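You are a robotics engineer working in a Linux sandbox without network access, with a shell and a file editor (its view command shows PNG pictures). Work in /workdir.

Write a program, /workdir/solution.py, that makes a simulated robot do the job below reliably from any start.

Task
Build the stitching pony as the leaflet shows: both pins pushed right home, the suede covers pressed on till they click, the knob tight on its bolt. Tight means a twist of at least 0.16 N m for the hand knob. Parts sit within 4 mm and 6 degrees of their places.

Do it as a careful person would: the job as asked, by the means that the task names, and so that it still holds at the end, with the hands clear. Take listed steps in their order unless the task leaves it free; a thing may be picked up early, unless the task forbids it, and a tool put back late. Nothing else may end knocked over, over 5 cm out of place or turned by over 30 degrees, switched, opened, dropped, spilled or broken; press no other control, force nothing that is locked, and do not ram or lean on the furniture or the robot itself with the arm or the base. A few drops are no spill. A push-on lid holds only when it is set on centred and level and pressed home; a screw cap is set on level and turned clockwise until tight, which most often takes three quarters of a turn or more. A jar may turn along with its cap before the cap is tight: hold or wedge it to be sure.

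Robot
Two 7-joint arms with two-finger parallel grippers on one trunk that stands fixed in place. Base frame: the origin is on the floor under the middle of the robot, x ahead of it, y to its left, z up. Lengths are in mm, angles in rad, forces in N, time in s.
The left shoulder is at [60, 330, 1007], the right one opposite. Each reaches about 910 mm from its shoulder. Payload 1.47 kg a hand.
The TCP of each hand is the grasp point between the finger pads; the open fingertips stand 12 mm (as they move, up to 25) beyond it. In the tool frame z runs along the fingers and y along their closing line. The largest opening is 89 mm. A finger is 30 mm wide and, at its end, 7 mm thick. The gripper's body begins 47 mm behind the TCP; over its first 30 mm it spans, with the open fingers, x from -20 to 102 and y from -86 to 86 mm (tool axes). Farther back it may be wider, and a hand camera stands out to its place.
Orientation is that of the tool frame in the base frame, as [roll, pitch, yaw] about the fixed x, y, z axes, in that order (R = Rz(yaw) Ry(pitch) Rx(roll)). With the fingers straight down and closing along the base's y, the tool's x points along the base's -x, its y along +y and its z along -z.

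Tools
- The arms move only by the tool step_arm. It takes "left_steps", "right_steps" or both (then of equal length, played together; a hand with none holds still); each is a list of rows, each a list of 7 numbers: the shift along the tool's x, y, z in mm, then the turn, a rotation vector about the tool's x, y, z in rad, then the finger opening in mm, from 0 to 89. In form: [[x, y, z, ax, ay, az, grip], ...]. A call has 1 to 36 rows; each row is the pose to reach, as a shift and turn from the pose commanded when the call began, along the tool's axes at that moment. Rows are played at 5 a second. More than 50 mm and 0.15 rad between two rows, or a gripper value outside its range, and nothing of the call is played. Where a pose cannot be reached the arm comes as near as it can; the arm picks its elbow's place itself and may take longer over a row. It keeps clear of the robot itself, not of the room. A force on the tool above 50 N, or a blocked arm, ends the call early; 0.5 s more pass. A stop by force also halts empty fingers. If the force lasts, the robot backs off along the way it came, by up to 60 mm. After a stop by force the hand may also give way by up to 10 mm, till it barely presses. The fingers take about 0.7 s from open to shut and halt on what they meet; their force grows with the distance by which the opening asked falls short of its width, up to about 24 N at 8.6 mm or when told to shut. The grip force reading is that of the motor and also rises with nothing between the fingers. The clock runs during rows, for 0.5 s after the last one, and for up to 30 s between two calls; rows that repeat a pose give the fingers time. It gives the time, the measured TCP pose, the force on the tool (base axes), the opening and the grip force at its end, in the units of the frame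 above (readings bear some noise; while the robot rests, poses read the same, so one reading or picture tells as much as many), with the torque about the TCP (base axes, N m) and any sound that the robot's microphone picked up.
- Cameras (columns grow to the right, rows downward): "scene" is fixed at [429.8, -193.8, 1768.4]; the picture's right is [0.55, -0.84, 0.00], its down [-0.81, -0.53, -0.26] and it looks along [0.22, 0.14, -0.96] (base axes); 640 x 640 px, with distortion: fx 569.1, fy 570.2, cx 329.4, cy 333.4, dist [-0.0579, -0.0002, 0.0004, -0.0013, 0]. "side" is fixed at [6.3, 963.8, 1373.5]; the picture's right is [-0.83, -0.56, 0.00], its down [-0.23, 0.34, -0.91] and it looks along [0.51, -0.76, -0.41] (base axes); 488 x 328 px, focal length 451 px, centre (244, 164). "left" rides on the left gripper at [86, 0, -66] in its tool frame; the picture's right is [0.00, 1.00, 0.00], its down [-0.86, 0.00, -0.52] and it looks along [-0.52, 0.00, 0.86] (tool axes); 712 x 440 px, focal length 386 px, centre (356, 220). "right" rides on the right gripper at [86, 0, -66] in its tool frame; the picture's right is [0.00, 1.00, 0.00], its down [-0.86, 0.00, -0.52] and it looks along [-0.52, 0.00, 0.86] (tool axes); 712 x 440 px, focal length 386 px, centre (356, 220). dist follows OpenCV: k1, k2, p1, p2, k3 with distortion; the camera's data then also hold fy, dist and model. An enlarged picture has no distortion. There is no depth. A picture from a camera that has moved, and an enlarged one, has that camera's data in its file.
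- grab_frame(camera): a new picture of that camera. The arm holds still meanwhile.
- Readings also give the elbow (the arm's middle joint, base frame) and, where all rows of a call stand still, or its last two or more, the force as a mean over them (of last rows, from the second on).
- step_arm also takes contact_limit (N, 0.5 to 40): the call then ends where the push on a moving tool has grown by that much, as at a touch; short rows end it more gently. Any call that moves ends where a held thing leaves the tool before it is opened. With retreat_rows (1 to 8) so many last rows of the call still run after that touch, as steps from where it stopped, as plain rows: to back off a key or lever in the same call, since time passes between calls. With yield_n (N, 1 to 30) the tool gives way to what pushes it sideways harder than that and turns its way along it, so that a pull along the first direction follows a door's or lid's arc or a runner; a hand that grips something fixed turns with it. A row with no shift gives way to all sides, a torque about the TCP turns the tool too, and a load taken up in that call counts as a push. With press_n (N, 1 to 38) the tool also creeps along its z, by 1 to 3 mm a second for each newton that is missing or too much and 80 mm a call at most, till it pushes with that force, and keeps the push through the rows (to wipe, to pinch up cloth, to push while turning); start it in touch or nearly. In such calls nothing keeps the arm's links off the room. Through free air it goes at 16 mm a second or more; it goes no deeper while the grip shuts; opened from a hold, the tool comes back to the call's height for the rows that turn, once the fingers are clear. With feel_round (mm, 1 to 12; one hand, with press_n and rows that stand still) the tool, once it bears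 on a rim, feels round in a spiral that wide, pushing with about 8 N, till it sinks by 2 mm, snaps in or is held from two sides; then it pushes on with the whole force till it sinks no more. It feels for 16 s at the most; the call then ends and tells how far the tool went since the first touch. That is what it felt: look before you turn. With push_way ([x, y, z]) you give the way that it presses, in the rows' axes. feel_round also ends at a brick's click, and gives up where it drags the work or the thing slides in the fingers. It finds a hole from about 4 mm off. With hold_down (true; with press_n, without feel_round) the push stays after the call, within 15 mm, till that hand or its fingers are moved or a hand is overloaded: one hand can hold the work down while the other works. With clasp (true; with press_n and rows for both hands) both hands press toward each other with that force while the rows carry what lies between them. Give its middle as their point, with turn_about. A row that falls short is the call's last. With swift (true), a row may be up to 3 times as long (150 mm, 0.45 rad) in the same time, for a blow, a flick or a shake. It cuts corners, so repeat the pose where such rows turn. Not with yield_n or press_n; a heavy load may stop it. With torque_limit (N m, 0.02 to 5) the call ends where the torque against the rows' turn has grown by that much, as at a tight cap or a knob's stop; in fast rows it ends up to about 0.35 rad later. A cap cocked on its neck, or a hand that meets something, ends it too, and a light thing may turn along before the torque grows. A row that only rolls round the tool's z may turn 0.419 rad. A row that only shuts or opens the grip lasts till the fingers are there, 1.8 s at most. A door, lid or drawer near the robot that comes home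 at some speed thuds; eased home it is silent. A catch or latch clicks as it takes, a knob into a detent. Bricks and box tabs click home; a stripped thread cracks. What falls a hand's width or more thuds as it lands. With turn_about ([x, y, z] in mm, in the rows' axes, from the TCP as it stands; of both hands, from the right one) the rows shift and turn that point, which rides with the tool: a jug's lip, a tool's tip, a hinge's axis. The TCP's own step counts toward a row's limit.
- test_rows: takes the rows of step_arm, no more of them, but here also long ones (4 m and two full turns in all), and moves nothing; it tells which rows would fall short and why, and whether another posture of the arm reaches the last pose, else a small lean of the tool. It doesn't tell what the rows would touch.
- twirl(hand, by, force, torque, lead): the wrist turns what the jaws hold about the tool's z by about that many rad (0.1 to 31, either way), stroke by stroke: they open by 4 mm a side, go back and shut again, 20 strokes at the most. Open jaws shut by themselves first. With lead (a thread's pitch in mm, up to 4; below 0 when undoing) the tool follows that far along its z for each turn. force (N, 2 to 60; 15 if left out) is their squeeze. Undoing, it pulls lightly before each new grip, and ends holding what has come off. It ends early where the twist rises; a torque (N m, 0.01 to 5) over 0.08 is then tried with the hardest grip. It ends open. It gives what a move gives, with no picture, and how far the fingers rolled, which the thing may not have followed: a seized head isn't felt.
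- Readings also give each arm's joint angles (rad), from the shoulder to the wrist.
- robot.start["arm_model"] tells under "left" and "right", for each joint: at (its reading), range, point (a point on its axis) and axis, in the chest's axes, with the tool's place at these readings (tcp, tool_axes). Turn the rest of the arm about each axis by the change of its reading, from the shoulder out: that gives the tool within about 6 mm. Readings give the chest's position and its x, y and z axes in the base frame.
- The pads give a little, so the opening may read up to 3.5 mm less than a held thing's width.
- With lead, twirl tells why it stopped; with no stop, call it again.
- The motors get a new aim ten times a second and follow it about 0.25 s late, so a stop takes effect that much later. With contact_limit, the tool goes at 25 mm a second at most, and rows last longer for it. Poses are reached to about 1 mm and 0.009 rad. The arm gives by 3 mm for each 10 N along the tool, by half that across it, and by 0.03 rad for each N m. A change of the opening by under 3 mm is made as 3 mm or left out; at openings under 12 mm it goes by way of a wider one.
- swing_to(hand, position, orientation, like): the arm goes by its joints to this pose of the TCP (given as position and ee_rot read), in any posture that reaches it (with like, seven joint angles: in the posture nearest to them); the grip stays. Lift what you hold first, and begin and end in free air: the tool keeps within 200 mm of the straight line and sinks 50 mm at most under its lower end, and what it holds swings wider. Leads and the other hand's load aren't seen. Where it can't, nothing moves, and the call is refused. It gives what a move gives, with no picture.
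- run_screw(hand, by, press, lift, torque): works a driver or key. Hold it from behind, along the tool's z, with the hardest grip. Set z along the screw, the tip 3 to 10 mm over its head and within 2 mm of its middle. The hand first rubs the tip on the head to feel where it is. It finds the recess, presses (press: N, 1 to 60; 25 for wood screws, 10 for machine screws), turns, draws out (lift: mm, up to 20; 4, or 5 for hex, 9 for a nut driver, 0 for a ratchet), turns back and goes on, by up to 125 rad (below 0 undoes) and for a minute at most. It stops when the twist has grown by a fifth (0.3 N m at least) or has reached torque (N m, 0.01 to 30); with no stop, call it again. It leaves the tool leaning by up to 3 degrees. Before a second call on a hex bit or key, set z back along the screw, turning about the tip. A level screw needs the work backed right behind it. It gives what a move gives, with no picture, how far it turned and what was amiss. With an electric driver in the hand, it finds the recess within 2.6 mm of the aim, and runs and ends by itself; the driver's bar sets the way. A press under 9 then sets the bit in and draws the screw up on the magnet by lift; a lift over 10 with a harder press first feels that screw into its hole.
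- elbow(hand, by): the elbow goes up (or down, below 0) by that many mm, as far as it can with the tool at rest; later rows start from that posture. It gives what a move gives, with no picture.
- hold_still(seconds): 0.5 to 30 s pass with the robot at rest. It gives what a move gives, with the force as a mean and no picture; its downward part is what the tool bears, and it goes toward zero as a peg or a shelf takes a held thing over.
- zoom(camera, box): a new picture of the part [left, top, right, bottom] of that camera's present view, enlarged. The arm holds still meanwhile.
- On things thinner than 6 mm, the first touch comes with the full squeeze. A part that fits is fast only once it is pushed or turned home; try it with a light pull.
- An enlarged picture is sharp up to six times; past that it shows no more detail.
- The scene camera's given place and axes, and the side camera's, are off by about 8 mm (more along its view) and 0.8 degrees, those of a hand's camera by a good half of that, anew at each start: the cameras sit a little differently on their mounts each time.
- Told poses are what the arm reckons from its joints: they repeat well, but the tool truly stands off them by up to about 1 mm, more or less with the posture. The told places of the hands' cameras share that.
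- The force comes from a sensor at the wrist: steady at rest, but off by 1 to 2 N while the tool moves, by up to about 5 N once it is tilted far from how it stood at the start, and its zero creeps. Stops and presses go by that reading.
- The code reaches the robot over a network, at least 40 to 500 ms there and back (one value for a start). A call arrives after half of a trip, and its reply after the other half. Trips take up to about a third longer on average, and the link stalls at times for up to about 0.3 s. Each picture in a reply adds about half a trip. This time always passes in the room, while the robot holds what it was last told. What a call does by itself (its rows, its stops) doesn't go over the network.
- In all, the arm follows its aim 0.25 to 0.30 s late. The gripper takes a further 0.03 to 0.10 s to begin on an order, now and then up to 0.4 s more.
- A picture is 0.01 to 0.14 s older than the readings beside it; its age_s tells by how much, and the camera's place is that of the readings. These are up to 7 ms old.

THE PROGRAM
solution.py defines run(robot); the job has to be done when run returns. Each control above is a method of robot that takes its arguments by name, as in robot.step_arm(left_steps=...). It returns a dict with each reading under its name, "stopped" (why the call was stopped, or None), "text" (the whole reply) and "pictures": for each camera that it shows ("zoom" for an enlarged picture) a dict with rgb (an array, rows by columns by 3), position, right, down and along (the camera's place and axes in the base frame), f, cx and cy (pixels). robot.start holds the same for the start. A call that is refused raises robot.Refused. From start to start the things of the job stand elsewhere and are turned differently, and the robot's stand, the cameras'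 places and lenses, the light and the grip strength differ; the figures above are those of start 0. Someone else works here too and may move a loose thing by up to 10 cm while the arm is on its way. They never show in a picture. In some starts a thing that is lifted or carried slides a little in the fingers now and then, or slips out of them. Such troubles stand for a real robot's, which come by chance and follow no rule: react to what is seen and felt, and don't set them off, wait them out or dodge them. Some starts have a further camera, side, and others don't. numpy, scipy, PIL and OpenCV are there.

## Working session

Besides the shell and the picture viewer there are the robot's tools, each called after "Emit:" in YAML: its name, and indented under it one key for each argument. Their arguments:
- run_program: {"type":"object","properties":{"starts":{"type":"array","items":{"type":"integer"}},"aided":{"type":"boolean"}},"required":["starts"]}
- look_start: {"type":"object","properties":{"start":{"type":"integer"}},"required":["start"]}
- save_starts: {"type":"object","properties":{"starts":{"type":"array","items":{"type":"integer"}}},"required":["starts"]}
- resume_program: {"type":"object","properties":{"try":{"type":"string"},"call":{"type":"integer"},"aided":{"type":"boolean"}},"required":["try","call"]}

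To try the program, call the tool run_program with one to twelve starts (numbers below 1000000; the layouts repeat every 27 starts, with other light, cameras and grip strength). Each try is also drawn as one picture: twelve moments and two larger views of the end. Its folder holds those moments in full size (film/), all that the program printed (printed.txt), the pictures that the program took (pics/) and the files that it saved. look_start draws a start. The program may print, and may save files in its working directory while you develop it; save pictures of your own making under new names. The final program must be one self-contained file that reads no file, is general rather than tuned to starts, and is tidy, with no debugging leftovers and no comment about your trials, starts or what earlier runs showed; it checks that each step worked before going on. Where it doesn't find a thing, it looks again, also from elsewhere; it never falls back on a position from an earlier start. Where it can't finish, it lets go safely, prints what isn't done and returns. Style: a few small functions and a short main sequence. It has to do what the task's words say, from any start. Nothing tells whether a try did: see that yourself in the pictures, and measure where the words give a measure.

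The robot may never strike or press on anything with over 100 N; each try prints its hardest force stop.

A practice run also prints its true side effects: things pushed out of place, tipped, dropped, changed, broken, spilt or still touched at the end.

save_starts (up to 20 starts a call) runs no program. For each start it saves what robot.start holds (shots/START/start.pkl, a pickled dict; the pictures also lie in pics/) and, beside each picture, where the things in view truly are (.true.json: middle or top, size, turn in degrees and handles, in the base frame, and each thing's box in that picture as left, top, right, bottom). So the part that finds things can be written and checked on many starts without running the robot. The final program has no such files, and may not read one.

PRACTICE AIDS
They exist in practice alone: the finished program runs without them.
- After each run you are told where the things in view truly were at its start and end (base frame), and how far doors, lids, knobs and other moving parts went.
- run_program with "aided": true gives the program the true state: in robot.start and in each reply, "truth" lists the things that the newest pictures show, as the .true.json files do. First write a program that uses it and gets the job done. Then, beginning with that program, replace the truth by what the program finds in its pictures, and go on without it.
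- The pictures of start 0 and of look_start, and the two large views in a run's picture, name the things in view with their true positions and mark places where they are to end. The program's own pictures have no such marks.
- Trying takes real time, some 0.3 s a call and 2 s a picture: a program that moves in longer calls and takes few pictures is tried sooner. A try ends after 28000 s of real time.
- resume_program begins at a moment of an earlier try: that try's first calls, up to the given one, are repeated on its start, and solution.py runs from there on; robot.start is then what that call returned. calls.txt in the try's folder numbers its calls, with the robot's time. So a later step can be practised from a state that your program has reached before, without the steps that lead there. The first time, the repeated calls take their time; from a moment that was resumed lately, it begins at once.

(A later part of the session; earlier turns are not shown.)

```bash
cd /workdir; cat src/k_fitting.py src/a_geometry.py src/b_parts.py
```

```text
# ---------------------------------------------------------------- fitting parts

PROBES = np.vstack([0 * Z, ring(1.3, 0, 5)[[0, 2, 4, 1, 3]], ring(2.5, 0, 7)[[3, 0, 4, 1, 5, 2, 6]]])
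TWISTS = rad([0, 4, -4, 0, 8, -8, 12, -12, 17, -17, 22, -22, 0])
ENOUGH = {"pin": 20, "cover": 10, "bolt": 9, "knob": 6}  # how far a part that has gone in may still stand out, if not 5 mm
FIRM = 35
PITCH, TIGHT = 1.5, 0.28


def push(arm, tool, axis, force, pace=1.6):
    """Go along the axis through the tool pose until the push has grown by the force. A hand that gives way to it is sent back."""
    anchor = arm.other.aim
    if arm.line(shift((4 + 0.3 * force) * axis) @ tool, pace, contact_limit=force) and arm.other.span is not None:
        arm.other.line(anchor, 2)


def wiggle(arm, tool, axis):
    """Circle outward and back round the tool pose, so that a close fit that bears on its rim finds the hole."""
    shares = np.linspace(-1, 1, 72)
    spiral = 2.5 * (1 - np.abs(shares))[:, None] * np.c_[np.cos(28 * shares), np.sin(28 * shares), 0 * shares]
    arm.line(tool, 2)
    arm.play([shift(point) @ tool for point in apply(frame(axis, X), spiral)])


def click(arm, thing, tool, axis, reach):
    """Push on past the tool pose, bit by bit, until the part clicks or the push is firm. Gives whether it came to that."""
    for depth in range(6, reach, 3):
        if arm.line(shift(depth * axis) @ tool, 1.5) or thing.fast or -arm.read("force") @ axis > FIRM:
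            return True


def screw(arm, angle, pace, lead=PITCH, **options):
    """Roll the tool by the angle, following the thread. Gives how far it turned, and whether that was stopped."""
    start, angles = arm.aim, np.linspace(0, angle, int(abs(angle) / pace) + 2)[1:]
    stopped = arm.play([start @ turn(a * Z) @ shift(0, 0, lead * a / 2 / np.pi) for a in angles], **options)
    return rotvec(inv(start) @ arm.aim)[2], bool(stopped)


def start_thread(arm, idle):
    """Turn the knob under a light push. Gives whether a light pull then shows that the thread has taken it."""
    turned, _ = screw(arm, STROKE, 0.2, press_n=5)
    arm.line(arm.aim @ shift(0, 0, -13), 1.5)
    arm.load.fast = (arm.read("force") - idle) @ arm.T[:3, 2] > 3
    if arm.load.fast:
        arm.line(arm.aim @ shift(0, 0, 8), 2)
    else:
        screw(arm, -turned, 0.3)
    return arm.load.fast


def insert(arm, seat, aim):
    """Push the load into its seat; where it bears on a rim, measure again and try a little to the side."""
    thing, short, twists = arm.load, seat.depth, iter(TWISTS)
    enough, force = (ENOUGH.get(thing.kind, 5), 10 if thing.kind == "cover" else 6) if seat.host else (5, 6)
    for probe in PROBES[:2 if not seat.host else 6 if thing.kind == "cover" else None]:
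        see_load(arm, see_seat(arm, seat), seat)
        deep = short < seat.depth - 20
        twist = turn(next(twists) * seat.axis, seat.T[:3, 3]) if thing.kind == "bolt" and deep else np.eye(4)
        tool = shift(apply(frame(seat.axis, X), probe) / (1 + deep)) @ twist @ aim()
        leeway = enough - 3 if seat.host and thing.kind in ("pin", "bolt") else seat.spare
        if gap(apply(shift(-leeway * seat.axis) @ tool, hand_points(arm.width, 4)), arm.obstacles()).min() < -2:
            raise Trouble(f"the {thing.kind} sits askew in the hand")
        arm.line(shift(-(short + 4) * seat.axis) @ tool, 6)
        idle = arm.read("force")
        if deep and seat.steady:
            wiggle(arm, shift((2 - short) * seat.axis) @ tool, seat.axis)
        push(arm, tool, seat.axis, force)
        if seat.short(thing) < enough:
            see_load(arm, see_seat(arm, seat), seat)
        if seat.short(thing) < enough and not (seat.steady and thing.kind == "knob" and not start_thread(arm, idle)):
            return
        short = min((apply(seat.T, thing.shape.middle) - thing.middle) @ seat.axis, seat.depth + 1)
        arm.line(shift(-4 * seat.axis) @ arm.aim, 3)
    raise Trouble(f"the {thing.kind} doesn't go in")


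def put(plan, seat):
    """Carry the load to its seat and fit it there, while the other hand holds against a sideways push."""
    arm, thing = plan.arm, plan.arm.load
    spin = min(SYMMETRIES[thing.kind], key=lambda S: norm(rotvec(inv(seat.T @ S) @ plan.end @ arm.hold)))

    def aim():
        return seat.T @ spin @ inv(arm.hold)

    arm.go(*plan.target.path(aim())[::-1])
    arm.reserve(*plan.target.path(aim()))
    if seat.host:
        watch(arm, seat)
    if seat.steady:
        see_load(arm, see_seat(arm, seat), seat)
        steady(arm.other, seat.steady)
    try:
        insert(arm, seat, aim)
        if seat.host and thing.kind == "cover":
            click(arm, thing, aim(), seat.axis, 22)
    except Trouble:
        if arm.load:
            arm.line(plan.target.path(aim())[-1], 5)
        raise
    withdraw(arm, thing, seat)


def withdraw(arm, thing, seat):
    """Take both hands off, and look where the part has come to rest."""
    for hand in (arm, arm.other):
        if hand.span is not None:
            let_go(hand)
    if seat.carrier:
        views, home = see_seat(arm, seat), seat.T @ frame(Z, (inv(seat.T) @ thing.T)[:3, 0])
        home = min(home @ SYMMETRIES[thing.kind], key=lambda T: norm(rotvec(inv(T) @ thing.T)))
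        recheck(arm.cell, thing, views, trust(0.02, 1), [shift(-by * seat.axis) @ home for by in np.arange(-10, seat.depth, 5)])


def pokes(thing, seat):
    """The poses of the shut hand, in the part's frame, at which the fingertips bear on the middle of the part's back."""
    axis, tools = seat.T[:3, :3].T @ seat.axis, []
    back = thing.shape.middle + axis * ((thing.shape.corners - thing.shape.middle) @ axis).min()
    for way, spin in itertools.product(np.vstack([Z, ring(0.35, 1, 8), ring(0.7, 1, 8)]), spins(12)):
        T = frame(axis, X + Y) @ frame(way, X) @ spin
        tips = apply(T, fingers(0).corners)
        tools.append(shift(back - tips[tips @ axis > (tips @ axis).max() - 0.4].mean(0)) @ T)
    return np.array(tools), np.zeros(len(tools)), 6 * (1 - np.array(tools)[:, :3, 2] @ axis)


def press(cell, thing, seat):
    """Push a part right home with the fingertips."""
    stations = [seat.station(arm, thing, pokes(thing, seat)) for arm in seat.arms]
    if not (plan := cheapest([(station, station) for station in stations])):
        raise Trouble(f"no hand can press on the {thing.kind}")
    arm, hover, poke, short = plan.arm, plan.start @ shift(0, 0, -HOVER), inv(seat.T) @ plan.start, seat.short(thing)
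    arm.other.park()
    arm.open(0)
    arm.go(hover, plan.start)
    arm.reserve(hover, plan.start)
    if seat.steady:
        steady(arm.other, seat.steady)
    see_seat(arm, seat)
    tool = seat.T @ poke
    before = shift(-(STANDOFF + max(short, 0)) * seat.axis) @ tool
    arm.line(before, 15)
    push(arm, tool, seat.axis, 10, 1)
    firm = thing.kind == "cover" and click(arm, thing, tool, seat.axis, 34)
    arm.line(before, 5)
    arm.line(hover, 15)
    arm.reserve()
    withdraw(arm, thing, seat)
    thing.fast = thing.fast or bool(firm) and seat.short(thing) < 3.5


def twist_tight(arm):
    """Turn the held knob stroke by stroke, slowly once it is snug, until the wrist feels the twist."""
    snug, idle = False, arm.read("moment")
    for _ in range(30):
        turned = 0
        while turned < STROKE - 0.03:
            angle, stopped = screw(arm, 0.08, 0.045) if snug else screw(arm, STROKE - turned, 0.3, torque_limit=0.15)
            turned, snug, twist = turned + angle, snug or stopped, (idle - arm.read("moment")) @ arm.T[:3, 2]
            if twist > TIGHT:
                return
        arm.open(opening(arm.span))
        screw(arm, -turned, 0.4, 0)
        snug, idle = twist > 0.1, arm.read("moment")
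        arm.open(0)
        if abs(arm.width - arm.span) > 5:
            raise Trouble("the hand lost its hold on the knob")
    raise Trouble("the knob doesn't get tight")


def tighten(cell, knob, seat):
    """Screw the knob tight while the other hand holds the bolt's head."""
    (arm,), spin = seat.arms, inv(seat.T) @ knob.T
    knob.T = seat.T @ frame(Z, spin[:3, 0], spin[2, 3] * Z)
    steady(arm.other, seat.steady)
    station = seat.station(arm, knob, T=knob.T)
    if not (plan := cheapest([(station, station)])):
        raise Trouble("no hand can get at the knob")
    grasp = grip(plan, knob)
    try:
        twist_tight(arm)
    finally:
        knob.T = arm.T @ inv(grasp)
    withdraw(arm, knob, seat)
import collections
import contextlib
import functools
import itertools

import cv2
import numpy as np
from scipy.linalg import block_diag
from scipy.sparse.csgraph import dijkstra
from scipy.spatial import ConvexHull
from scipy.spatial.distance import cdist
from scipy.spatial.transform import Rotation

# ---------------------------------------------------------------- geometry

X, Y, Z = np.eye(3)
rad = np.radians
norm = np.linalg.norm


def unit(v):
    v = np.asarray(v, float)
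    return v / np.maximum(norm(v, axis=-1, keepdims=True), 1e-12)


def pose(R=np.eye(3), p=(0, 0, 0)):
    T = np.eye(4)
    T[:3, :3], T[:3, 3] = R, p
    return T


def shift(*p):
    return pose(p=np.ravel(p))


def turn(vector, about=(0, 0, 0)):
    R = Rotation.from_rotvec(vector).as_matrix()
    return pose(R, about - R @ about)


def inv(T):
    return pose(T[:3, :3].T, -T[:3, :3].T @ T[:3, 3])


def apply(T, points):
    return np.asarray(points) @ T[:3, :3].T + T[:3, 3]


def rotvec(T):
    return Rotation.from_matrix(T[:3, :3]).as_rotvec()


def frame(z, x, p=(0, 0, 0)):
    """The pose at p with this z axis and its x axis as near to x as can be."""
    z = unit(z)
    y = unit(np.cross(z, np.asarray(x) + [1e-7, 2e-7, 3e-7]))
    return pose(np.c_[np.cross(y, z), y, z], p)


def blend(A, B, share):
    D = inv(A) @ B
    return A @ pose(turn(rotvec(D) * share)[:3, :3], D[:3, 3] * share)


def box(xs, ys, zs):
    return np.array(list(itertools.product(xs, ys, zs)), float)


def ring(radius, z, sides=24):
    a = np.arange(sides) * 2 * np.pi / sides
    return np.c_[radius * np.cos(a), radius * np.sin(a), np.full(sides, z)]


def lathe(*profile):
    return np.vstack([ring(radius, z) for radius, z in profile])


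def prism(profile, half):
    return np.array([(x, y, z) for x, z in profile for y in (-half, half)], float)


def mark(loop, normal, at):
    """The outline of a hole in the face with this normal."""
    return apply(frame(normal, Y, at), loop), np.asarray(normal, float)


def oblong(a, b):
    return np.array([(-a, -b, 0), (a, -b, 0), (a, b, 0), (-a, b, 0)], float)


class Shape:
    """A union of convex solids, with marks (outlines of holes) on their faces."""

    def __init__(self, solids, marks=(), step=3.0):
        self.hulls = [ConvexHull(s) for s in solids]
        self.planes = [np.unique(h.equations.round(5), axis=0) for h in self.hulls]
        self.corners = np.vstack(solids)
        self.low, self.high = self.corners.min(0), self.corners.max(0)
        self.middle, self.radius = (self.low + self.high) / 2, norm(self.high - self.low) / 2
        self.marks, self.step = marks, step

    def edges(self):
        """Rows of point, tangent, the normals on both sides, and how squarely both must face the eye for the edge to show."""
        lines = [line for hull in self.hulls for line in self._hull_lines(hull)]
        edges = self._real(self._sample(lines, self.step))
        lines = [(a, b, n, n, 0.3) for loop, n in self.marks for a, b in zip(loop, np.roll(loop, 1, 0))]
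        return np.vstack([edges, self._sample(lines, self.step)]) if lines else edges

    def skin(self):
        """Points spread over the surface."""
        step = max(self.step, 4.0)
        skin = np.vstack([h.points[h.vertices] for h in self.hulls] + [self._skin(h, step) for h in self.hulls])
        skin = skin[self.distance(skin) > -0.3]
        return skin[np.sort(np.unique((skin / step).round(), axis=0, return_index=True)[1])]

    @functools.cache
    def spread(self, step):
        """Points on the surface, about this far apart."""
        return self.skin[np.unique((self.skin / step).round(), axis=0, return_index=True)[1]]

    @staticmethod
    def _hull_lines(hull):
        for i, others in enumerate(hull.neighbors):
            for k, j in enumerate(others):
                n, m = hull.equations[i, :3], hull.equations[j, :3]
                if j > i and n @ m < 0.9999:
                    yield (*hull.points[np.delete(hull.simplices[i], k)], n, m, 0.12 if n @ m < 0.9 else 1)

    @staticmethod
    def _sample(lines, step):
        rows = []
        for a, b, n, m, facing in lines:
            count = max(1, round(norm(b - a) / step))
            rows += [np.r_[a + (b - a) * (k + 0.5) / count, unit(b - a), n, m, facing] for k in range(count)]
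        return np.array(rows)

    def _real(self, edges):
        """Leave out the seams where two solids meet flush."""
        p, n, m = edges[:, :3], edges[:, 6:9], edges[:, 9:12]
        cos = (n * m).sum(1, keepdims=True)
        shut_n = self.distance(p + 0.1 * n - 0.3 * unit(m - cos * n)) < 0
        shut_m = self.distance(p + 0.1 * m - 0.3 * unit(n - cos * m)) < 0
        hollow = self.distance(p + 0.3 * unit(n + m)) < 0
        return edges[~(shut_n | shut_m) | (hollow & (shut_n != shut_m))]

    @staticmethod
    def _skin(hull, step):
        points = []
        for a, b, c in hull.points[hull.simplices]:
            n = int(max(norm(b - a), norm(c - a), norm(c - b)) / step) + 1
            u, v = np.triu_indices(n + 1)
            points.append(a + np.outer(u / n, b - a) + np.outer(1 - v / n, c - a))
        return np.vstack(points)

    def distance(self, points):
        """A lower bound on the distance from the shape, below zero inside it."""
        return np.min([(planes[:, :3] @ points.T + planes[:, 3:]).max(0) for planes in self.planes], axis=0)

    def hides(self, points, eye, margin=-0.25):
        """Whether the shape, grown by the margin, lies between each point and the eye."""
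        hidden = np.zeros(len(points), bool)
        for planes in self.planes:
            a = planes[:, :3] @ points.T + planes[:, 3:] - margin
            b = (planes[:, :3] @ eye + planes[:, 3] - margin)[:, None]
            t = a / np.where(np.abs(a - b) < 1e-9, 1e-9, a - b)
            enter = np.where((a > 0) & (b <= 0), t, 0).max(0)
            leave = np.where((a <= 0) & (b > 0), t, 1).min(0)
            hidden |= (enter < leave) & ~((a > 0) & (b > 0)).any(0)
        return hidden

    def outline(self, eye):
        """The edge samples that show from the eye."""
        e = self.edges
        sight = unit(eye - e[:, :3])
        a, b = (sight * e[:, 6:9]).sum(1), (sight * e[:, 9:12]).sum(1)
        e = e[((a > 0) != (b > 0)) | (np.minimum(a, b) > e[:, 12])]
        return e[~self.hides(e[:, :3], eye)]


class Balls:
    """A union of spheres, to stand for an arm."""

    def __init__(self, centres, radii):
        self.centres, self.radii = centres, radii
        self.low, self.high = (centres - radii[:, None]).min(0), (centres + radii[:, None]).max(0)
        self.middle, self.radius = (self.low + self.high) / 2, norm(self.high - self.low) / 2

    def distance(self, points):
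        return (cdist(self.centres, points) - self.radii[:, None]).min(0)

    def hides(self, points, eye, margin=0.0):
        sight, offset = points - eye, self.centres - eye
        along = offset @ unit(sight).T
        aside = (offset**2).sum(1)[:, None] - along**2
        return ((aside < (self.radii[:, None] + margin) ** 2) & (along > 0) & (along < norm(sight, axis=1))).any(0)


class Thing:
    """A shape at a pose. A built part has its place on the base, a missing one isn't sure, one that has clicked or is threaded on is fast."""

    def __init__(self, kind, T, shape=None):
        self.kind, self.T, self.shape = kind, T, shape or SHAPES[kind]
        self.place, self.sure, self.fast = None, True, False

    @property
    def middle(self):
        return apply(self.T, self.shape.middle)

    def at(self, T):
        return Thing(self.kind, T, self.shape)

    def hides(self, points, eye, margin):
        back = inv(self.T)
        return self.shape.hides(apply(back, points), apply(back, eye), margin)


def gap(points, things, cap=30.0, table=True):
    """How far the points are from the things and the table, up to the cap."""
    flat = points.reshape(-1, 3)
    gaps = np.minimum(flat[:, 2] - TABLE if table else np.full(len(flat), cap), cap)
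    low, high = flat.min(0), flat.max(0)
    for thing in things:
        shape, middle = thing.shape, thing.middle
        if norm(np.clip(middle, low, high) - middle) < shape.radius + cap:
            local = (flat - thing.T[:3, 3]) @ thing.T[:3, :3]
            inside = np.abs(local - shape.middle) < (shape.high - shape.low) / 2 + cap
            near = np.flatnonzero(inside[:, 0] & inside[:, 1] & inside[:, 2])
            if len(near):
                gaps[near] = np.minimum(gaps[near], shape.distance(local[near]))
    return gaps.reshape(points.shape[:-1])


def carry(poses, points):
    """The points at each of the poses."""
    poses = np.asarray(poses)
    return points @ np.swapaxes(poses[..., :3, :3], -1, -2) + poses[..., None, :3, 3]


# ---------------------------------------------------------------- the parts and the gripper (mm)

TABLE = 740.0
SIDES = (1, -1)
HALF_TURN = turn(np.pi * Z)


def block(x, y, dx, dy, top, foot=9):
    return box((x - dx / 2, x + dx / 2), (y - dy / 2, y + dy / 2), (foot, top))


def walls(x, y, outer, inner, top, foot=9):
    (a, b), (c, d) = outer, inner
    return [block(x, y + s * (b + d) / 4, a, (b - d) / 2, top, foot) for s in SIDES] + [
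        block(x + s * (a + c) / 4, y, (a - c) / 2, d, top, foot) for s in SIDES]


def cradle(x, y, slot, floor):
    return [block(x, y, 8, slot + 8, floor)] + [block(x, y + s * (slot / 2 + 2), 8, 4, floor + 6, floor) for s in SIDES]


def bores(radius, x, y, z):
    return [mark(ring(radius, 0, 12), s * X, (s * x, k * y, z)) for s in SIDES for k in SIDES]


SHAPES = {
    "base": Shape(
        [block(0, 0, 260, 90, 18, 0), *walls(0, 0, (87.1, 75.5), (63.3, 50.7), 57.9, 18)]
        + [block(s * 23.55, 0, 16.2, 50.7, 25.8, 18) for s in SIDES],
        [mark(ring(5.1, 0, 12), Z, (-100, 0, 18)), mark(ring(19, 0), Z, (100, 0, 18))]
        + [mark(ring(5, 0, 12), s * k * X, (s * x, -12 * s, 43)) for s in SIDES for k, x in ((1, 43.55), (-1, 31.65))]),
    "spacer": Shape([np.r_[block(0, 0, 30, 50, 56, 4), block(0, 0, 28, 48, 0, 0)]], bores(4.8, 15, 12, 25)),
    "jaw": Shape(
        [np.r_[block(0, 0, 16, 50, 130, 4), block(0, 0, 13.4, 47.4, 0, 0)],
         prism([(-8, 130), (8, 130), (22, 164), (22, 170), (6, 170), (-8, 146)], 25),
         np.r_[block(14, 0, 8, 48, 188.5, 170), block(14, 0, 5, 46, 190, 190)]],
        bores(4.8, 8, 12, 17) + [mark(oblong(5.3, 5.3), s * X, (s * 8, 0, 100)) for s in SIDES]),
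    "pin": Shape([lathe((8, -20), (9, -19), (9, 0)), lathe((4, 0), (4, 66.5), (1.8, 74))], step=2),
    "cover": Shape([block(0, 0, 14.5, 54.5, 24.4, 0)],
                   [mark(oblong(24.4, 4.5), -Z, 0 * Z)] + [mark([26 * X, -26 * X], s * X, (s * 7.25, 0, 21.3)) for s in SIDES], step=2),
    "bolt": Shape([lathe((6, -10.8), (11, -8), (11, 0)), np.r_[block(0, 0, 10.1, 10.1, 10.8, 0), block(0, 0, 8, 8, 12, 12)],
                   lathe((4, 12), (4, 84.5), (3, 85.5))], step=2),
    "washer": Shape([lathe((13.7, -2.8), (13.7, 2.8))], [mark(ring(4.6, 0), s * Z, s * 2.8 * Z) for s in SIDES], step=2),
    "knob": Shape(
        [lathe((9.5, 0), (9.5, 10)), lathe((15.7, 10), (15.7, 27))]
        + [np.r_[ring(4, 10.1, 16), ring(4, 26.9, 16)] + p for p in ring(14, 0, 6)],
        [mark(ring(4.2, 0), Z, 27 * Z), mark(ring(4.2, 0), -Z, 0 * Z)], step=2),
    "post": Shape([lathe((4.2, 0), (5, 0.8), (5, 69.2), (4.2, 70))], step=2),
    "wax": Shape([lathe((17.5, 0), (17.9, 1), (17.9, 24), (16, 26))], step=2),
    "reel": Shape([lathe((16.8, 0), (18.5, 2.7), (18.5, 43.3), (16.8, 46))],
                  [mark(ring(r, 0), s * Z, (23 + 23 * s) * Z) for r in (5.4, 9.2) for s in SIDES], step=2),
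    "jaw board": Shape(
        [block(0, 0, 240, 260, 9, 0), *walls(-70, 85, (34, 68), (18, 52), 37), *walls(20, 85, (34, 68), (18, 52), 37),
         block(85, 85, 7, 40, 19), block(85, 0, 7, 40, 19), *cradle(-70, -25, 9, 20), *cradle(-20, -25, 9, 20),
         *cradle(-40, -95, 12, 19), *cradle(15, -95, 9, 20)], step=5),
    "parts board": Shape(
        [block(0, 0, 240, 260, 9, 0), *walls(-75, -15, (15, 37), (7, 29), 16), block(0, -15, 7, 7, 15),
         block(80, -15, 28, 28, 29), block(80, 85, 8, 8, 15), *cradle(13, -95, 9, 20), *cradle(63, -95, 9, 20)], step=5),
    "board": Shape([block(0, 0, 240, 260, 9, 0)], step=5),
    "leaflet": Shape([prism([(-141, 0), (141, 0), (0, 268)], 210)], step=12),
    "trunk": Shape([box((-200, 120), (-150, 150), (0, 1150))], step=500),
    "wall": Shape([box((-500, 1500), (-300, 0), (0, 2000))], step=500),
}


def fingertip(width):
    """How far the fingertips stand beyond the TCP: they swing forward as they shut."""
    return np.sqrt(55**2 - (width / 2 - 9) ** 2) - 30.2


@functools.cache
def fingers(width):
    tip, y, solids = fingertip(width), width / 2, []
    for s in SIDES:
        solids += [np.vstack([box((-x, x), (s * y, s * (y + 6)), (tip - z,)) for x, z in ((11.5, 0), (14.5, 1.5), (16, 5), (16, 41))]),
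                   box((-8.5, 8.5), (s * (y + 6), s * (y + 11)), (tip - 41, tip - 6)),
                   box((-14, 14), (s * (y + 3), s * (y + 20)), (tip - 56, tip - 37))]
    return Shape(solids)


@functools.cache
def palm(width):
    tip, y = fingertip(width), width / 2
    links = [np.r_[box((-14, 14), (s * (y + 3), s * (y + 34)), (tip - 68, tip - 52)),
                   box((-9, 9), (s * 15, s * (y + 41)), (-97, -78))] for s in SIDES]
    body = np.r_[box((-20, 30), (-40, 40), (-47,)), box((-26, 32), (-52, 52), (-80,)), ring(41, -150, 12)]
    camera = prism([(73, -72), (96, -59), (109, -84), (85, -100)], 15)
    strut = prism([(33, -115), (33, -128), (86, -94), (80, -85)], 6)
    wrist = np.r_[ring(41, -150, 12), ring(41, -200, 12)]
    return Shape([*links, body, camera, strut, wrist, box((-57, -28), (-18, 18), (-122, -78))], step=10)


@functools.cache
def hand_points(width, step):
    return np.r_[fingers(width).spread(step), palm(width).spread(1.6 * step + 4)]


@functools.cache
def fingertips(width):
    points = fingers(width).spread(5)
    return points[points[:, 2] > fingertip(width) - 4]
```

```bash
cd /workdir; cat src/h_look.py src/d_find.py; cat src/e_kinematics.py
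```

```text
# ---------------------------------------------------------------- looking at the table

WORKTOP = np.array([(330, 1000), (-750, 750)])
BOARDS = ("board", "jaw board", "parts board")
PARTS = ("jaw", "jaw", "spacer", "cover", "cover", "knob", "wax", "reel", "post", "washer", "pin", "pin", "bolt")


def around(point, radius):
    return point[:2, None] + (-radius, radius)


def boards(cell):
    """The two boards, the left one first."""
    return sorted(cell.loose(*BOARDS), key=lambda board: -board.middle[1])


def table_front(cell):
    """How near to the robot the table surely reaches, and its middle between the boards."""
    return min(apply(b.T, b.shape.corners)[:, 0].min() for b in boards(cell)), np.mean([b.middle[1] for b in boards(cell)])


def looks(arm, target, distance, directions):
    """The views from as many of the directions as the arm can reach."""
    views = []
    if arm.other.span is None:
        arm.other.park()
    for direction in directions:
        with contextlib.suppress(Trouble):
            views.append(arm.look(target, distance, np.array(direction)))
    return views


def table_views(cell):
    for arm in cell.arms:
        arm.park()
    views = [cell.picture(thing.middle + 40 * X, 260) for thing in (*boards(cell), cell.base)]
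    for arm, board, s in zip(cell.arms, boards(cell), SIDES):
        views += looks(arm, board.middle + (30, -30 * s, 20), 380, ((-0.9, 0.3 * s, 1), (0, 0.7 * s, 1), Z, (-0.3, -0.8 * s, 1)))
        views += looks(arm, cell.base.middle, 300, ((0, 0.2 * s, 1), (-0.9, 0, 1)))
    return views


def tile_views(cell):
    """All that the fixed camera sees of the table, piece by piece."""
    front, middle = table_front(cell)
    spots = box(front + np.array([130, 430]), middle + np.array([-480, -160, 160, 480]), (TABLE,))
    for arm in cell.arms:
        arm.park()
    return [cell.picture(spot, 230) for spot in spots if cell.scene.covers(cell.scene.project(spot)[0], -20)]


def nearer_arm(cell, thing):
    return cell.left if thing.middle[1] > table_front(cell)[1] / 2 else cell.right


def high_views(cell, thing):
    arm, spot = nearer_arm(cell, thing), np.r_[thing.middle[:2], TABLE]
    for each in cell.arms:
        each.park()
    return [cell.picture(spot, 260), *looks(arm, spot, 360, ((-0.7, 0, 1), (0, 0.6, 1), (0, -0.6, 1)))]


def close_views(cell, thing):
    """Two views from different sides, one of them onto a face with holes."""
    arm = nearer_arm(cell, thing)
    home = unit((arm.chain.shoulder - thing.middle) * (1, 1, 0))
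    faces = [s * thing.T[:3, :3] @ normal for _, normal in thing.shape.marks for s in SIDES]
    face = max([face for face in faces if abs(face[2]) < 0.7] or [home], key=lambda face: face @ home)
    side = np.cross(Z, face)
    distance = np.clip(2.7 * thing.shape.radius, 150, 280)
    directions = np.array([face + Z, 0.6 * np.sign(side @ home + 1e-6) * side - 0.2 * face + Z])
    return looks(arm, thing.middle, distance, directions + cell.random.normal(0, 0.12, (2, 3)))


def rough_layout(cell):
    """Find the big things in the fixed camera's picture. Till the parts are known, the arms keep above them all."""
    cell.things = [Thing("clutter", np.eye(4), Shape([box(*WORKTOP, (TABLE, TABLE + 200))], step=500))]
    for arm in cell.arms:
        arm.park()
    views, found = [cell.picture(np.array([600, 0, TABLE]), 5000)], []
    set_grey(views)
    for kind in ("board", "board", "base", "leaflet"):
        found.append(find(kind, views, WORKTOP + [[200 * (kind == "leaflet")], [0]], found, cell.random, searches=1)[0])
    cell.things, cell.base = cell.things + found, found[2]
    cell.front, middle = table_front(cell)
    cell.things += [Thing("wall", shift(0, middle - 660, 0)), Thing("trunk", np.eye(4))]
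    return views


def calibrate(things, views, reaches):
    """Correct the cameras' places by things that lie level on the table."""
    fit({**dict.fromkeys(things, LEVEL), **{view.lens: MOUNT for view in views}}, views, reaches)


def exact_layout(cell, views):
    """Measure the big things, and tell the boards apart."""
    for each in {view.lens for view in views}:
        set_grey([view for view in views if view.lens is each])
    plain, (leaflet,) = boards(cell), cell.loose("leaflet")
    calibrate((*plain, cell.base), views, (25, 18, 12, 8, 5, 3))
    cell.base, found = find("base", views, WORKTOP, [], cell.random, [cell.base])[0], []
    for kind in ("parts board", "jaw board"):
        hints = [Thing(kind, b.T @ S) for b in plain for S in spins(4) if all(norm(b.middle - t.middle) > 100 for t in found)]
        found.append(find(kind, views[::2], WORKTOP, found, cell.random, hints)[0])
    calibrate((*found, cell.base), views, (4, 3, 2, 1.2, 1.2))
    leaflet = find("leaflet", views, WORKTOP + [[200], [0]], found, cell.random, [leaflet], 1)[0]
    cell.things = [cell.base, *found, leaflet, *cell.loose("wall", "trunk")]


def survey(cell):
    exact_layout(cell, views := rough_layout(cell) + table_views(cell))
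    corners = np.vstack([apply(thing.T, thing.shape.corners) for thing in (cell.base, *boards(cell))])
    area = np.c_[corners.min(0) - 40, corners.max(0) + (140, 40, 0)][:2]
    for kind in PARTS:
        thing, share = find(kind, views[1:], area, cell.known(), cell.random)
        thing.sure = share > SURE
        cell.things.append(thing)
    for arm, s in zip(cell.arms[::-1], SIDES):
        views += looks(arm, cell.base.middle + 20 * Z, 150, ((-0.8, 0, 1), (0, -0.7 * s, 1), (0, 0.4 * s, 1)))
    calibrate((cell.base, *boards(cell)), views, (3, 2, 1.2, 1.2))
    return True


def locate(cell, thing):
    """Make sure where a thing is: from close by, else from higher up round its last place, else over the whole table."""
    def search(views, area, searches):
        copy, others = cell.looks_of(thing)
        return find(thing.kind, views, area, others, cell.random, [copy], searches)

    for wider in [None] * thing.sure + [high_views, tile_views, table_views]:
        if wider:
            thing.sure = False
            found, share = search(wider(cell, thing), around(thing.middle, 220), 3) if wider is high_views else search(wider(cell), WORKTOP, 3)
            if share < 0.5:
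                continue
            cell.move(thing, found.T)
            thing.sure = True
        found, share = search(close_views(cell, thing), around(thing.middle, 60), 1)
        if share > SURE:
            return cell.move(thing, found.T)
    thing.sure = False
    raise Trouble(f"the {thing.kind} is nowhere to be seen")


# ---------------------------------------------------------------- finding things

# Colours from shade to light, as log(red/green), log(green/blue) and log(green), all relative to the table's grey.
WOOD, BRASS = ((0.35, 0.55, -0.7), (0.19, 0.22, 0.35)), ((0.45, 1.28, -0.4), (0.32, 0.55, -0.33))
PALE = ((0.16, 0.28, 0.18), (0.12, 0.15, 0.45))
COLOURS = {
    "table": ((0, 0, -0.5), (0, 0, 0.15)), "leaflet": ((0.08, 0.1, 0.2), (0.06, 0.05, 0.7)), "board": PALE, "jaw board": PALE, "parts board": PALE,
    "base": ((0.42, 0.35, -1.3), (0.16, 0, -0.05)), "spacer": WOOD, "jaw": WOOD, "pin": ((1.07, 0.21, -1.09), (0.6, -0.02, -0.37)),
    "cover": ((0.76, 1.06, -1.28), (0.6, 0.58, -0.24)), "bolt": ((0.12, 0.2, -0.62), (0.01, -0.04, 0.41)), "washer": BRASS,
    "knob": ((0.18, 0.29, -1.15), (0.01, -0.1, -0.47)), "post": BRASS, "wax": ((0.43, 1.12, -0.48), (0.24, 0.62, 0.41)),
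    "reel": ((0.22, 0.43, -0.4), (0.09, 0.13, 0.49))}

# Which of its own directions points up when a part is at rest.
RESTS = {"spacer": (Z, -Z, X, Y), "jaw": (Z, X, -X, Y, -Y), "cover": (Z, -Z, X, Y), "pin": (X, X, X, Z), "bolt": (X, X, X, Z),
         "washer": (X, Z), "knob": (Z, Z, -Z, X), "post": (Z, X), "wax": (Z, Z, X), "reel": (Z, Z, X)}
SIGHTS = unit(np.vstack([Z, -Z] + [ring(np.sin(a), np.cos(a), round(16 * np.sin(a))) for a in rad(np.arange(1, 8) * 22.5)]))


def tint(rgb):
    r, g, b = np.moveaxis(np.log(rgb + np.float32(6)), -1, 0)
    return np.stack([r - g, g - b, g], -1)


def set_grey(views):
    """Tell the views' lens how the table's top looks through it: it is the bluest thing there."""
    grid, found = box(np.arange(500, 900, 12), np.arange(-500, 500, 12), (TABLE,)), []
    for view in views:
        pixels, depth = view.project(grid)
        u, v = pixels[view.covers(pixels) & (depth > 0)].astype(int).T
        found.append(tint(view.levels[0][v, u]))
    found = np.vstack(found)
    warmth = found[:, :2].sum(1)
    views[0].lens.grey = np.median(found[warmth < np.percentile(warmth, 10) + 0.06], axis=0)


def colour_map(view, kind):
    """How likely each pixel of the half-size picture shows this kind of thing."""
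    if not view.colours:
        scale = np.array([0.03, 0.06, 0.2], np.float32)
        tints = (tint(view.levels[1]) - view.lens.grey.astype(np.float32)) / scale
        for colour in set(COLOURS.values()):
            a, b = np.array(colour, np.float32) / scale
            along = np.clip((tints - a) @ (b - a) / ((b - a) @ (b - a)), 0, 1)[..., None]
            view.colours[colour] = (1 + ((tints - a - along * (b - a)) ** 2).sum(-1) / 4) ** -3
        total = sum(view.colours.values()) + 0.01
        view.colours = {colour: (255 * odds / total).astype(np.uint8) for colour, odds in view.colours.items()}
    return view.colours[COLOURS[kind]]


def grain(image):
    """The picture's edges as vectors of twice their gradient's angle, at most 1 long."""
    gx, gy = (cv2.Sobel(image, cv2.CV_32F, k, 1 - k) / (8 * (image + np.float32(25))) for k in (1, 0))
    edges = np.dstack([(gx**2 - gy**2).sum(2), (2 * gx * gy).sum(2)])
    return edges / (norm(edges, axis=2, keepdims=True) + 0.06**2)


@functools.cache
def sketches(kind):
    """Per line of sight: 32 edge points, their tangents and 16 points in the coloured part, in homogeneous columns."""
    shape = SHAPES[kind]
    skin = shape.skin[shape.skin[:, 2] < 0] if kind == "pin" else shape.skin
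    inner = 0.85 * skin[np.random.default_rng(0).choice(len(skin), 16)] + 0.15 * skin.mean(0)
    table = []
    for sight in SIGHTS:
        edges = shape.outline(shape.middle + 600 * sight)
        edges = edges[np.linspace(0, len(edges) - 1, 32).astype(int)]
        table.append(np.c_[np.r_[edges[:, 3:6], edges[:, :3], inner], np.arange(80) >= 32].T)
    return np.array(table, np.float32)


def unexplained(view, known):
    """A half-size mask that is 0 where the picture shows a hand or a known thing that others don't lie on."""
    mask = np.ones(view.levels[1].shape[:2], np.float32)
    for thing in (*known, *view.blockers):
        if thing.kind in (*RESTS, "leaflet", "fingers"):
            for hull in thing.shape.hulls:
                pixels, depth = view.project(apply(thing.T, hull.points))
                if depth.min() > 10:
                    cv2.fillConvexPoly(mask, cv2.convexHull((pixels / 2).round().astype(np.int32)), 0)
    return mask


class Clues:
    """What the views show of the colour and the edges of a kind of thing, where no known thing explains it."""

    def __init__(self, kind, views, known, near):
        self.kind, self.shape, self.views, self.known = kind, SHAPES[kind], views, known
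        self.sizes = [norm(view.eye - near) / view.f for view in views]
        self.masks, self.colours = [unexplained(view, known) for view in views], []
        for view, size, mask in zip(views, self.sizes, self.masks):
            colour = colour_map(view, kind) * mask / 255
            self.colours.append(mask * (colour - 0.7 * cv2.blur(colour, (int(1.3 * self.shape.radius / size),) * 2)))

    def focus(self, blur):
        """Take the edges from pictures whose pixels are about this wide (mm)."""
        self.edges = []
        for view, size, mask in zip(self.views, self.sizes, self.masks):
            level = int(np.clip(np.log2(blur / size) + 0.5, 1, 3))
            edges = grain(view.levels[level])
            mask = cv2.resize(cv2.erode(mask, None), edges.shape[1::-1], interpolation=cv2.INTER_AREA)
            self.edges.append((2**level, np.dstack([edges * mask[..., None], mask])))

    def likeness(self, poses):
        total, count = np.zeros(len(poses)), np.ones(len(poses))
        for view, (scale, edges), colour in zip(self.views, self.edges, self.colours):
            M = (inv(view.T) @ poses)[:, :3].astype(np.float32)
            middle = M @ np.r_[self.shape.middle, 1]
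            size = view.f / np.maximum(middle[:, 2:], 1)
            seen = view.covers(size * middle[:, :2] + view.centre, -0.5 * size[:, 0] * self.shape.radius) & (middle[:, 2] > 50)
            if seen.any():
                local = M[seen] @ sketches(self.kind)[(np.einsum("nij,ni->nj", M[seen, :, :3], middle[seen]) @ SIGHTS.T).argmin(1)]
                flat = local[:, :2, 32:] / np.maximum(local[:, 2:, 32:], 1)
                du, dv = np.moveaxis(local[:, :2, :32] - flat[..., :32] * local[:, 2:, :32], 1, 0)
                u, v = np.moveaxis(np.float32(view.f) * flat + view.centre[:, None].astype(np.float32), 1, 0)
                cos, sin, shown = cv2.split(cv2.remap(edges, u[:, :32] / scale, v[:, :32] / scale, cv2.INTER_LINEAR))
                total[seen] += ((cos * (dv**2 - du**2) - 2 * sin * du * dv) / (du**2 + dv**2 + 1e-6)).mean(1)
                total[seen] += cv2.remap(colour, u[:, 32:] / 2, v[:, 32:] / 2, cv2.INTER_LINEAR).mean(1)
                count[seen] += 0.3 + 0.7 * shown.mean(1)
        return total / count

    def best(self, poses, count, apart):
        """The best poses that stay out of the known things, without those that put the shape nearly where a better one does."""
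        scores = self.likeness(poses)
        order = np.argsort(-scores)[:20 * count]
        clash = (gap(carry(poses[order], sketches(self.kind)[0, :3, 64:].T), self.known, 1, False) < -0.3).mean(1)
        poses = poses[order[np.argsort(clash - scores[order])]]
        axes = poses[:, :3, :3] * (self.shape.high - self.shape.low) / 2
        marks = np.c_[carry(poses, np.array([self.shape.middle, self.shape.skin.mean(0)])).reshape(-1, 6),
                      (axes @ np.swapaxes(axes, 1, 2)).reshape(-1, 9) / self.shape.radius / 2]
        chosen, free = [], np.ones(len(poses), bool)
        while free.any() and len(chosen) < count:
            chosen.append(free.argmax())
            free &= norm(marks - marks[chosen[-1]], axis=1) > apart
        return poses[chosen]

    def spots(self, area, count, random):
        """Random points low over the area, mostly where the views agree on the colour."""
        step = 5 if self.kind in RESTS else 15
        grid = np.stack(np.meshgrid(*(np.arange(*span, step) for span in area), TABLE + np.array([8, 20, 35])), -1)
        grid, votes, seen = grid.reshape(len(grid), -1, 3), 0, 1
        for view, colour in zip(self.views, self.colours):
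            pixels = view.project(grid)[0]
            votes, seen = votes + cv2.remap(colour, (pixels / 2).astype(np.float32), None, cv2.INTER_LINEAR), seen + view.covers(pixels)
        odds = (np.maximum(votes / seen, 0).ravel() + 0.02) ** 2
        return grid.reshape(-1, 3)[random.choice(len(odds), count, p=odds / odds.sum())] + random.uniform(-step / 2, step / 2, (count, 3))


def lowest(shape, poses):
    return (poses[:, 2, :3] @ shape.corners.T).min(1) + poses[:, 2, 3]


def rest_poses(kind):
    return np.array([inv(frame(up, X + Y + Z)) for up in RESTS.get(kind, (Z,))])


def guesses(kind, spots, random):
    """Random poses in which this kind of thing covers the spots and rests on the table or a little above it."""
    count, loose = len(spots), kind in RESTS
    spin, tilt = random.uniform(0, 2 * np.pi, (2, count)), loose * random.choice((0, 0.2), count) * random.normal(size=count)
    poses = np.tile(np.eye(4), (count, 1, 1))
    poses[:, :3, :3] = about_z(spin[0]) @ about_y(tilt) @ about_z(spin[1])
    poses = poses @ random.choice(rest_poses(kind), count)
    poses[:, :3, 3] = spots - np.einsum("nij,nj->ni", poses[:, :3, :3], random.choice(sketches(kind)[0, :3, 64:].T, count))
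    poses[:, 2, 3] += TABLE - lowest(SHAPES[kind], poses) + loose * random.choice((0, 9, 9, 16), count)
    return poses


def jiggled(kind, poses, by, random):
    """For each pose itself and eleven others near it."""
    shape, poses = SHAPES[kind], np.repeat(poses, 12, axis=0)
    steps = random.normal(0, by, (len(poses), 6)) * random.choice((0, 0, 1, 2), (len(poses), 6))
    steps *= 1 if kind in RESTS else (0, 0, 1, 1, 1, 0)
    steps[::12] = 0
    middles = carry(poses, shape.middle[None])[:, 0]
    poses[:, :3, :3] = Rotation.from_rotvec(steps[:, :3] / shape.radius).as_matrix() @ poses[:, :3, :3]
    poses[:, :3, 3] = middles + steps[:, 3:] - poses[:, :3, :3] @ shape.middle
    poses[:, 2, 3] += np.maximum(TABLE - lowest(shape, poses), 0)
    return poses


def candidates(kind, views, area, known, random):
    """A few likely poses for a thing of this kind in the area: random guesses that have climbed to where they look best."""
    clues = Clues(kind, views, known, np.r_[np.mean(area, axis=1), TABLE])
    poses = guesses(kind, clues.spots(area, 12000, random), random)
    for share, count in ((1, 120), (2, 40), (3, 12)):
        blur = clues.shape.radius**0.5 / share
        clues.focus(blur)
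        poses = clues.best(poses, count, 2 * blur)
        for _ in range(10):
            tries = jiggled(kind, poses, 0.7 * blur, random)
            poses = tries[12 * np.arange(len(poses)) + clues.likeness(tries).reshape(-1, 12).argmax(1)]
    return clues.best(poses, 3, 4 * blur)


def lookalikes(thing):
    """The thing as it is, and turned or slid in the ways that leave its outline nearly the same."""
    turns = {"spacer": (X, X / 2, -X / 2), "jaw": (Z,), "cover": (X,), "knob": (X, Z / 6), "wax": (X,), "bolt": (Z / 4,),
             "base": (Z,), "board": (Z / 2,)}.get(thing.kind, ())
    slides = (-7, 7) if thing.kind in ("jaw", "pin", "bolt", "post") else ()
    centre = thing.shape.middle * (Z if thing.kind == "jaw" else 1)
    return [thing.at(thing.T @ T) for T in [turn(np.pi * way, centre) for way in (0 * Z, *turns)] + [shift(by * Z) for by in slides]]


def coloured(thing, views, others):
    """Whether the pictures show a part's colour where it is thought to be."""
    points, odds = apply(thing.T, sketches(thing.kind)[0, :3, 64:].T), [np.zeros(1)]
    for view in views:
        pixels, depth = view.project(points)
        u, v = (pixels[view.covers(pixels) & (depth > 20) & in_sight(points, view.eye, [*others, *view.blockers])] / 2).astype(int).T
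        odds.append(colour_map(view, thing.kind)[v, u] / 255)
    return thing.kind not in RESTS or np.concatenate(odds).mean() > 0.12


SURE = 0.6


def find(kind, views, area, known, random, hints=(), searches=2):
    """The likeliest thing of this kind, from the hints or else in the area, and the share of its edges that is confirmed."""
    weight, reaches = LOOSE if kind in RESTS else LEVEL, np.array([1, 0.6, 0.35, 0.2]) * SHAPES[kind].radius ** 0.5
    found, share, shape = list(hints), 0, hints[0].shape if hints else None
    for search in range(not hints, searches + 1):
        found += [Thing(kind, T, shape) for T in candidates(kind, views, area, known, random)] if search else []
        found = [thing for thing in found if coloured(thing, views, known)] or found
        thing = best_fit(found, views, weight, reaches[:3], known).thing
        thing, share, _ = best_fit(lookalikes(thing), views, weight, reaches[kind != "board":], known)
        if kind in RESTS and 0.4 < share and (share < 0.8 or len(views) < 3):
            poses = np.array([each.T for each in (lookalikes(thing) if len(views) < 3 else [thing])])
            thing, share, _ = best_fit(list(map(thing.at, jiggled(kind, poses, 4, random))), views, weight, reaches[1:], known)
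        found, share = [thing], share * coloured(thing, views, known)
        if share > SURE:
            break
    return found[0], share


# ---------------------------------------------------------------- the arms' kinematics

UPPER, FORE, WRIST = np.array([52.5, 0, 293]), np.array([-77.5, 0, 342.5]), np.array([-76, 0, 246.8])
FLANGE = np.diag([-1.0, -1.0, 1.0])
CAMERA = frame([-0.5173, 0, 0.8558], Y, [86, 0, -66])


def about_z(angle):
    c, s, o = np.cos(angle), np.sin(angle), np.zeros_like(angle)
    return np.stack([c, -s, o, s, c, o, o, o, o + 1], -1).reshape(np.shape(angle) + (3, 3))


def about_y(angle):
    c, s, o = np.cos(angle), np.sin(angle), np.zeros_like(angle)
    return np.stack([c, o, s, o, o + 1, o, -s, o, c], -1).reshape(np.shape(angle) + (3, 3))


class Chain:
    RADII = np.array([62, 62, 65, 65, 55, 52, 48, 48, 48, 48, 48, 48, 50, 48, 46, 44], float)

    def __init__(self, model, chest):
        self.shoulder = np.add(model["point"][0], chest)
        self.low, self.high = np.array(model["range"]).T
        self.signs = np.where(np.arange(7) % 2, 1, np.sign(model["axis"][0][2]))
        joints = self.inverse(frame(-Z, X, self.shoulder + (220, np.sign(self.shoulder[1]) * 115, 70)))
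        self.rest = joints[self.awkwardness(joints, self.forward(joints)[1]).argmin()]

    def forward(self, joints):
        """The tool's poses, and the centres of the balls that cover the links."""
        q = np.moveaxis(joints * self.signs, -1, 0)
        upper = about_z(q[0]) @ about_y(q[1]) @ about_z(q[2])
        fore = upper @ about_y(q[3])
        hand = fore @ about_z(q[4]) @ about_y(q[5])
        elbow = self.shoulder + upper @ UPPER
        wrist = elbow + fore @ FORE
        tools = np.tile(np.eye(4), q[0].shape + (1, 1))
        tools[..., :3, :3], tools[..., :3, 3] = hand @ about_z(q[6]) @ FLANGE, wrist + hand @ WRIST
        balls = [self.shoulder + upper @ (0, 0, z) for z in (90, 190)]
        balls += [elbow + upper @ (0, 30 * s, 0) for s in SIDES] + [elbow + fore @ (-77.5, 0, z) for z in (70, 150)]
        balls += [wrist + hand @ (0, y * s, 0) - fore @ (0, 0, z) for s in SIDES for y, z in ((25, 130), (45, 65), (45, 0))]
        balls += [wrist + hand @ p for p in ((0, 0, 0), (-40, 0, 10), (-76, 0, 0), (-76, 0, 45))]
        return tools, np.stack(balls, -2)

    def inverse(self, T):
        """All postures that give the tool this pose, on a grid over the last joint."""
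        q7 = np.linspace(-2.9, 2.9, 160)
        hand = T[:3, :3] @ FLANGE @ about_z(-q7)
        wrist = T[:3, 3] - self.shoulder - hand @ WRIST
        cos = ((wrist**2).sum(1) - UPPER @ UPPER - FORE @ FORE) / (2 * norm(UPPER) * norm(FORE))
        q4 = np.arccos(unit(UPPER) @ unit(FORE)) + np.arccos(np.clip(cos, -1, 1))
        x, y, z = np.einsum("nij,ni->jn", hand, wrist)
        rise = (about_y(-q4) @ UPPER + FORE)[:, 2] / np.hypot(x, z)
        found = []
        for s, t in itertools.product(SIDES, SIDES):
            q6 = s * np.arccos(np.clip(rise, -1, 1)) - np.arctan2(x, z)
            q5 = np.pi - np.arctan2(y, np.cos(q6) * x + np.sin(q6) * z)
            R = hand @ about_y(-q6) @ about_z(-q5) @ about_y(-q4)
            q1, q3 = np.arctan2(t * R[:, 1, 2], t * R[:, 0, 2]), np.arctan2(t * R[:, 2, 1], -t * R[:, 2, 0])
            q = np.c_[q1, t * np.arccos(np.clip(R[:, 2, 2], -1, 1)), q3, q4, q5, q6, q7]
            found.append(q[(np.abs(cos) < 1) & (np.abs(rise) < 1)])
        joints = (np.vstack(found) * self.signs + np.pi) % (2 * np.pi) - np.pi
        return joints[self.allows(joints)]

    def allows(self, joints):
        within = ((joints > self.low + 0.12) & (joints < self.high - 0.12)).all(1)
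        return within & (np.abs(joints[:, 0]) < 2) & (joints[:, 3] > 0.55) & (np.abs(joints[:, 5] - 0.5) < 1.8)

    def strain(self, tools):
        """A quick price for tool poses near the end of the reach or pointing upward; infinite beyond it."""
        z = tools[..., :3, 2]
        axis = tools[..., :3, 3] - WRIST[2] * z - self.shoulder
        along = (axis * z).sum(-1)
        span = np.hypot(along, norm(axis - along[..., None] * z, axis=-1) + WRIST[0])
        price = np.maximum(span - 610, 0) / 20 + np.maximum(z[..., 2] + 0.3, 0) * 2 + np.maximum(-z[..., 0], 0)
        return np.where((span < 644) & (z[..., 2] < 0.3), price, np.inf)

    def awkwardness(self, joints, balls):
        limits = np.maximum(0.55 - np.minimum(joints - self.low, self.high - joints), 0).sum(-1)
        wrist = np.maximum(np.abs(joints[..., 5] - 0.6) - 1.3, 0)
        low_elbow = np.maximum(self.shoulder[2] + 90 - balls[..., 2:4, 2].mean(-1), 0)
        twist = (joints[..., ::2] ** 2 * (0.1, 0.2, 0.04, 0.04)).sum(-1)
        return 3 * limits + 2 * wrist + 3 * np.maximum(0.85 - joints[..., 3], 0) + low_elbow / 120 + twist
```

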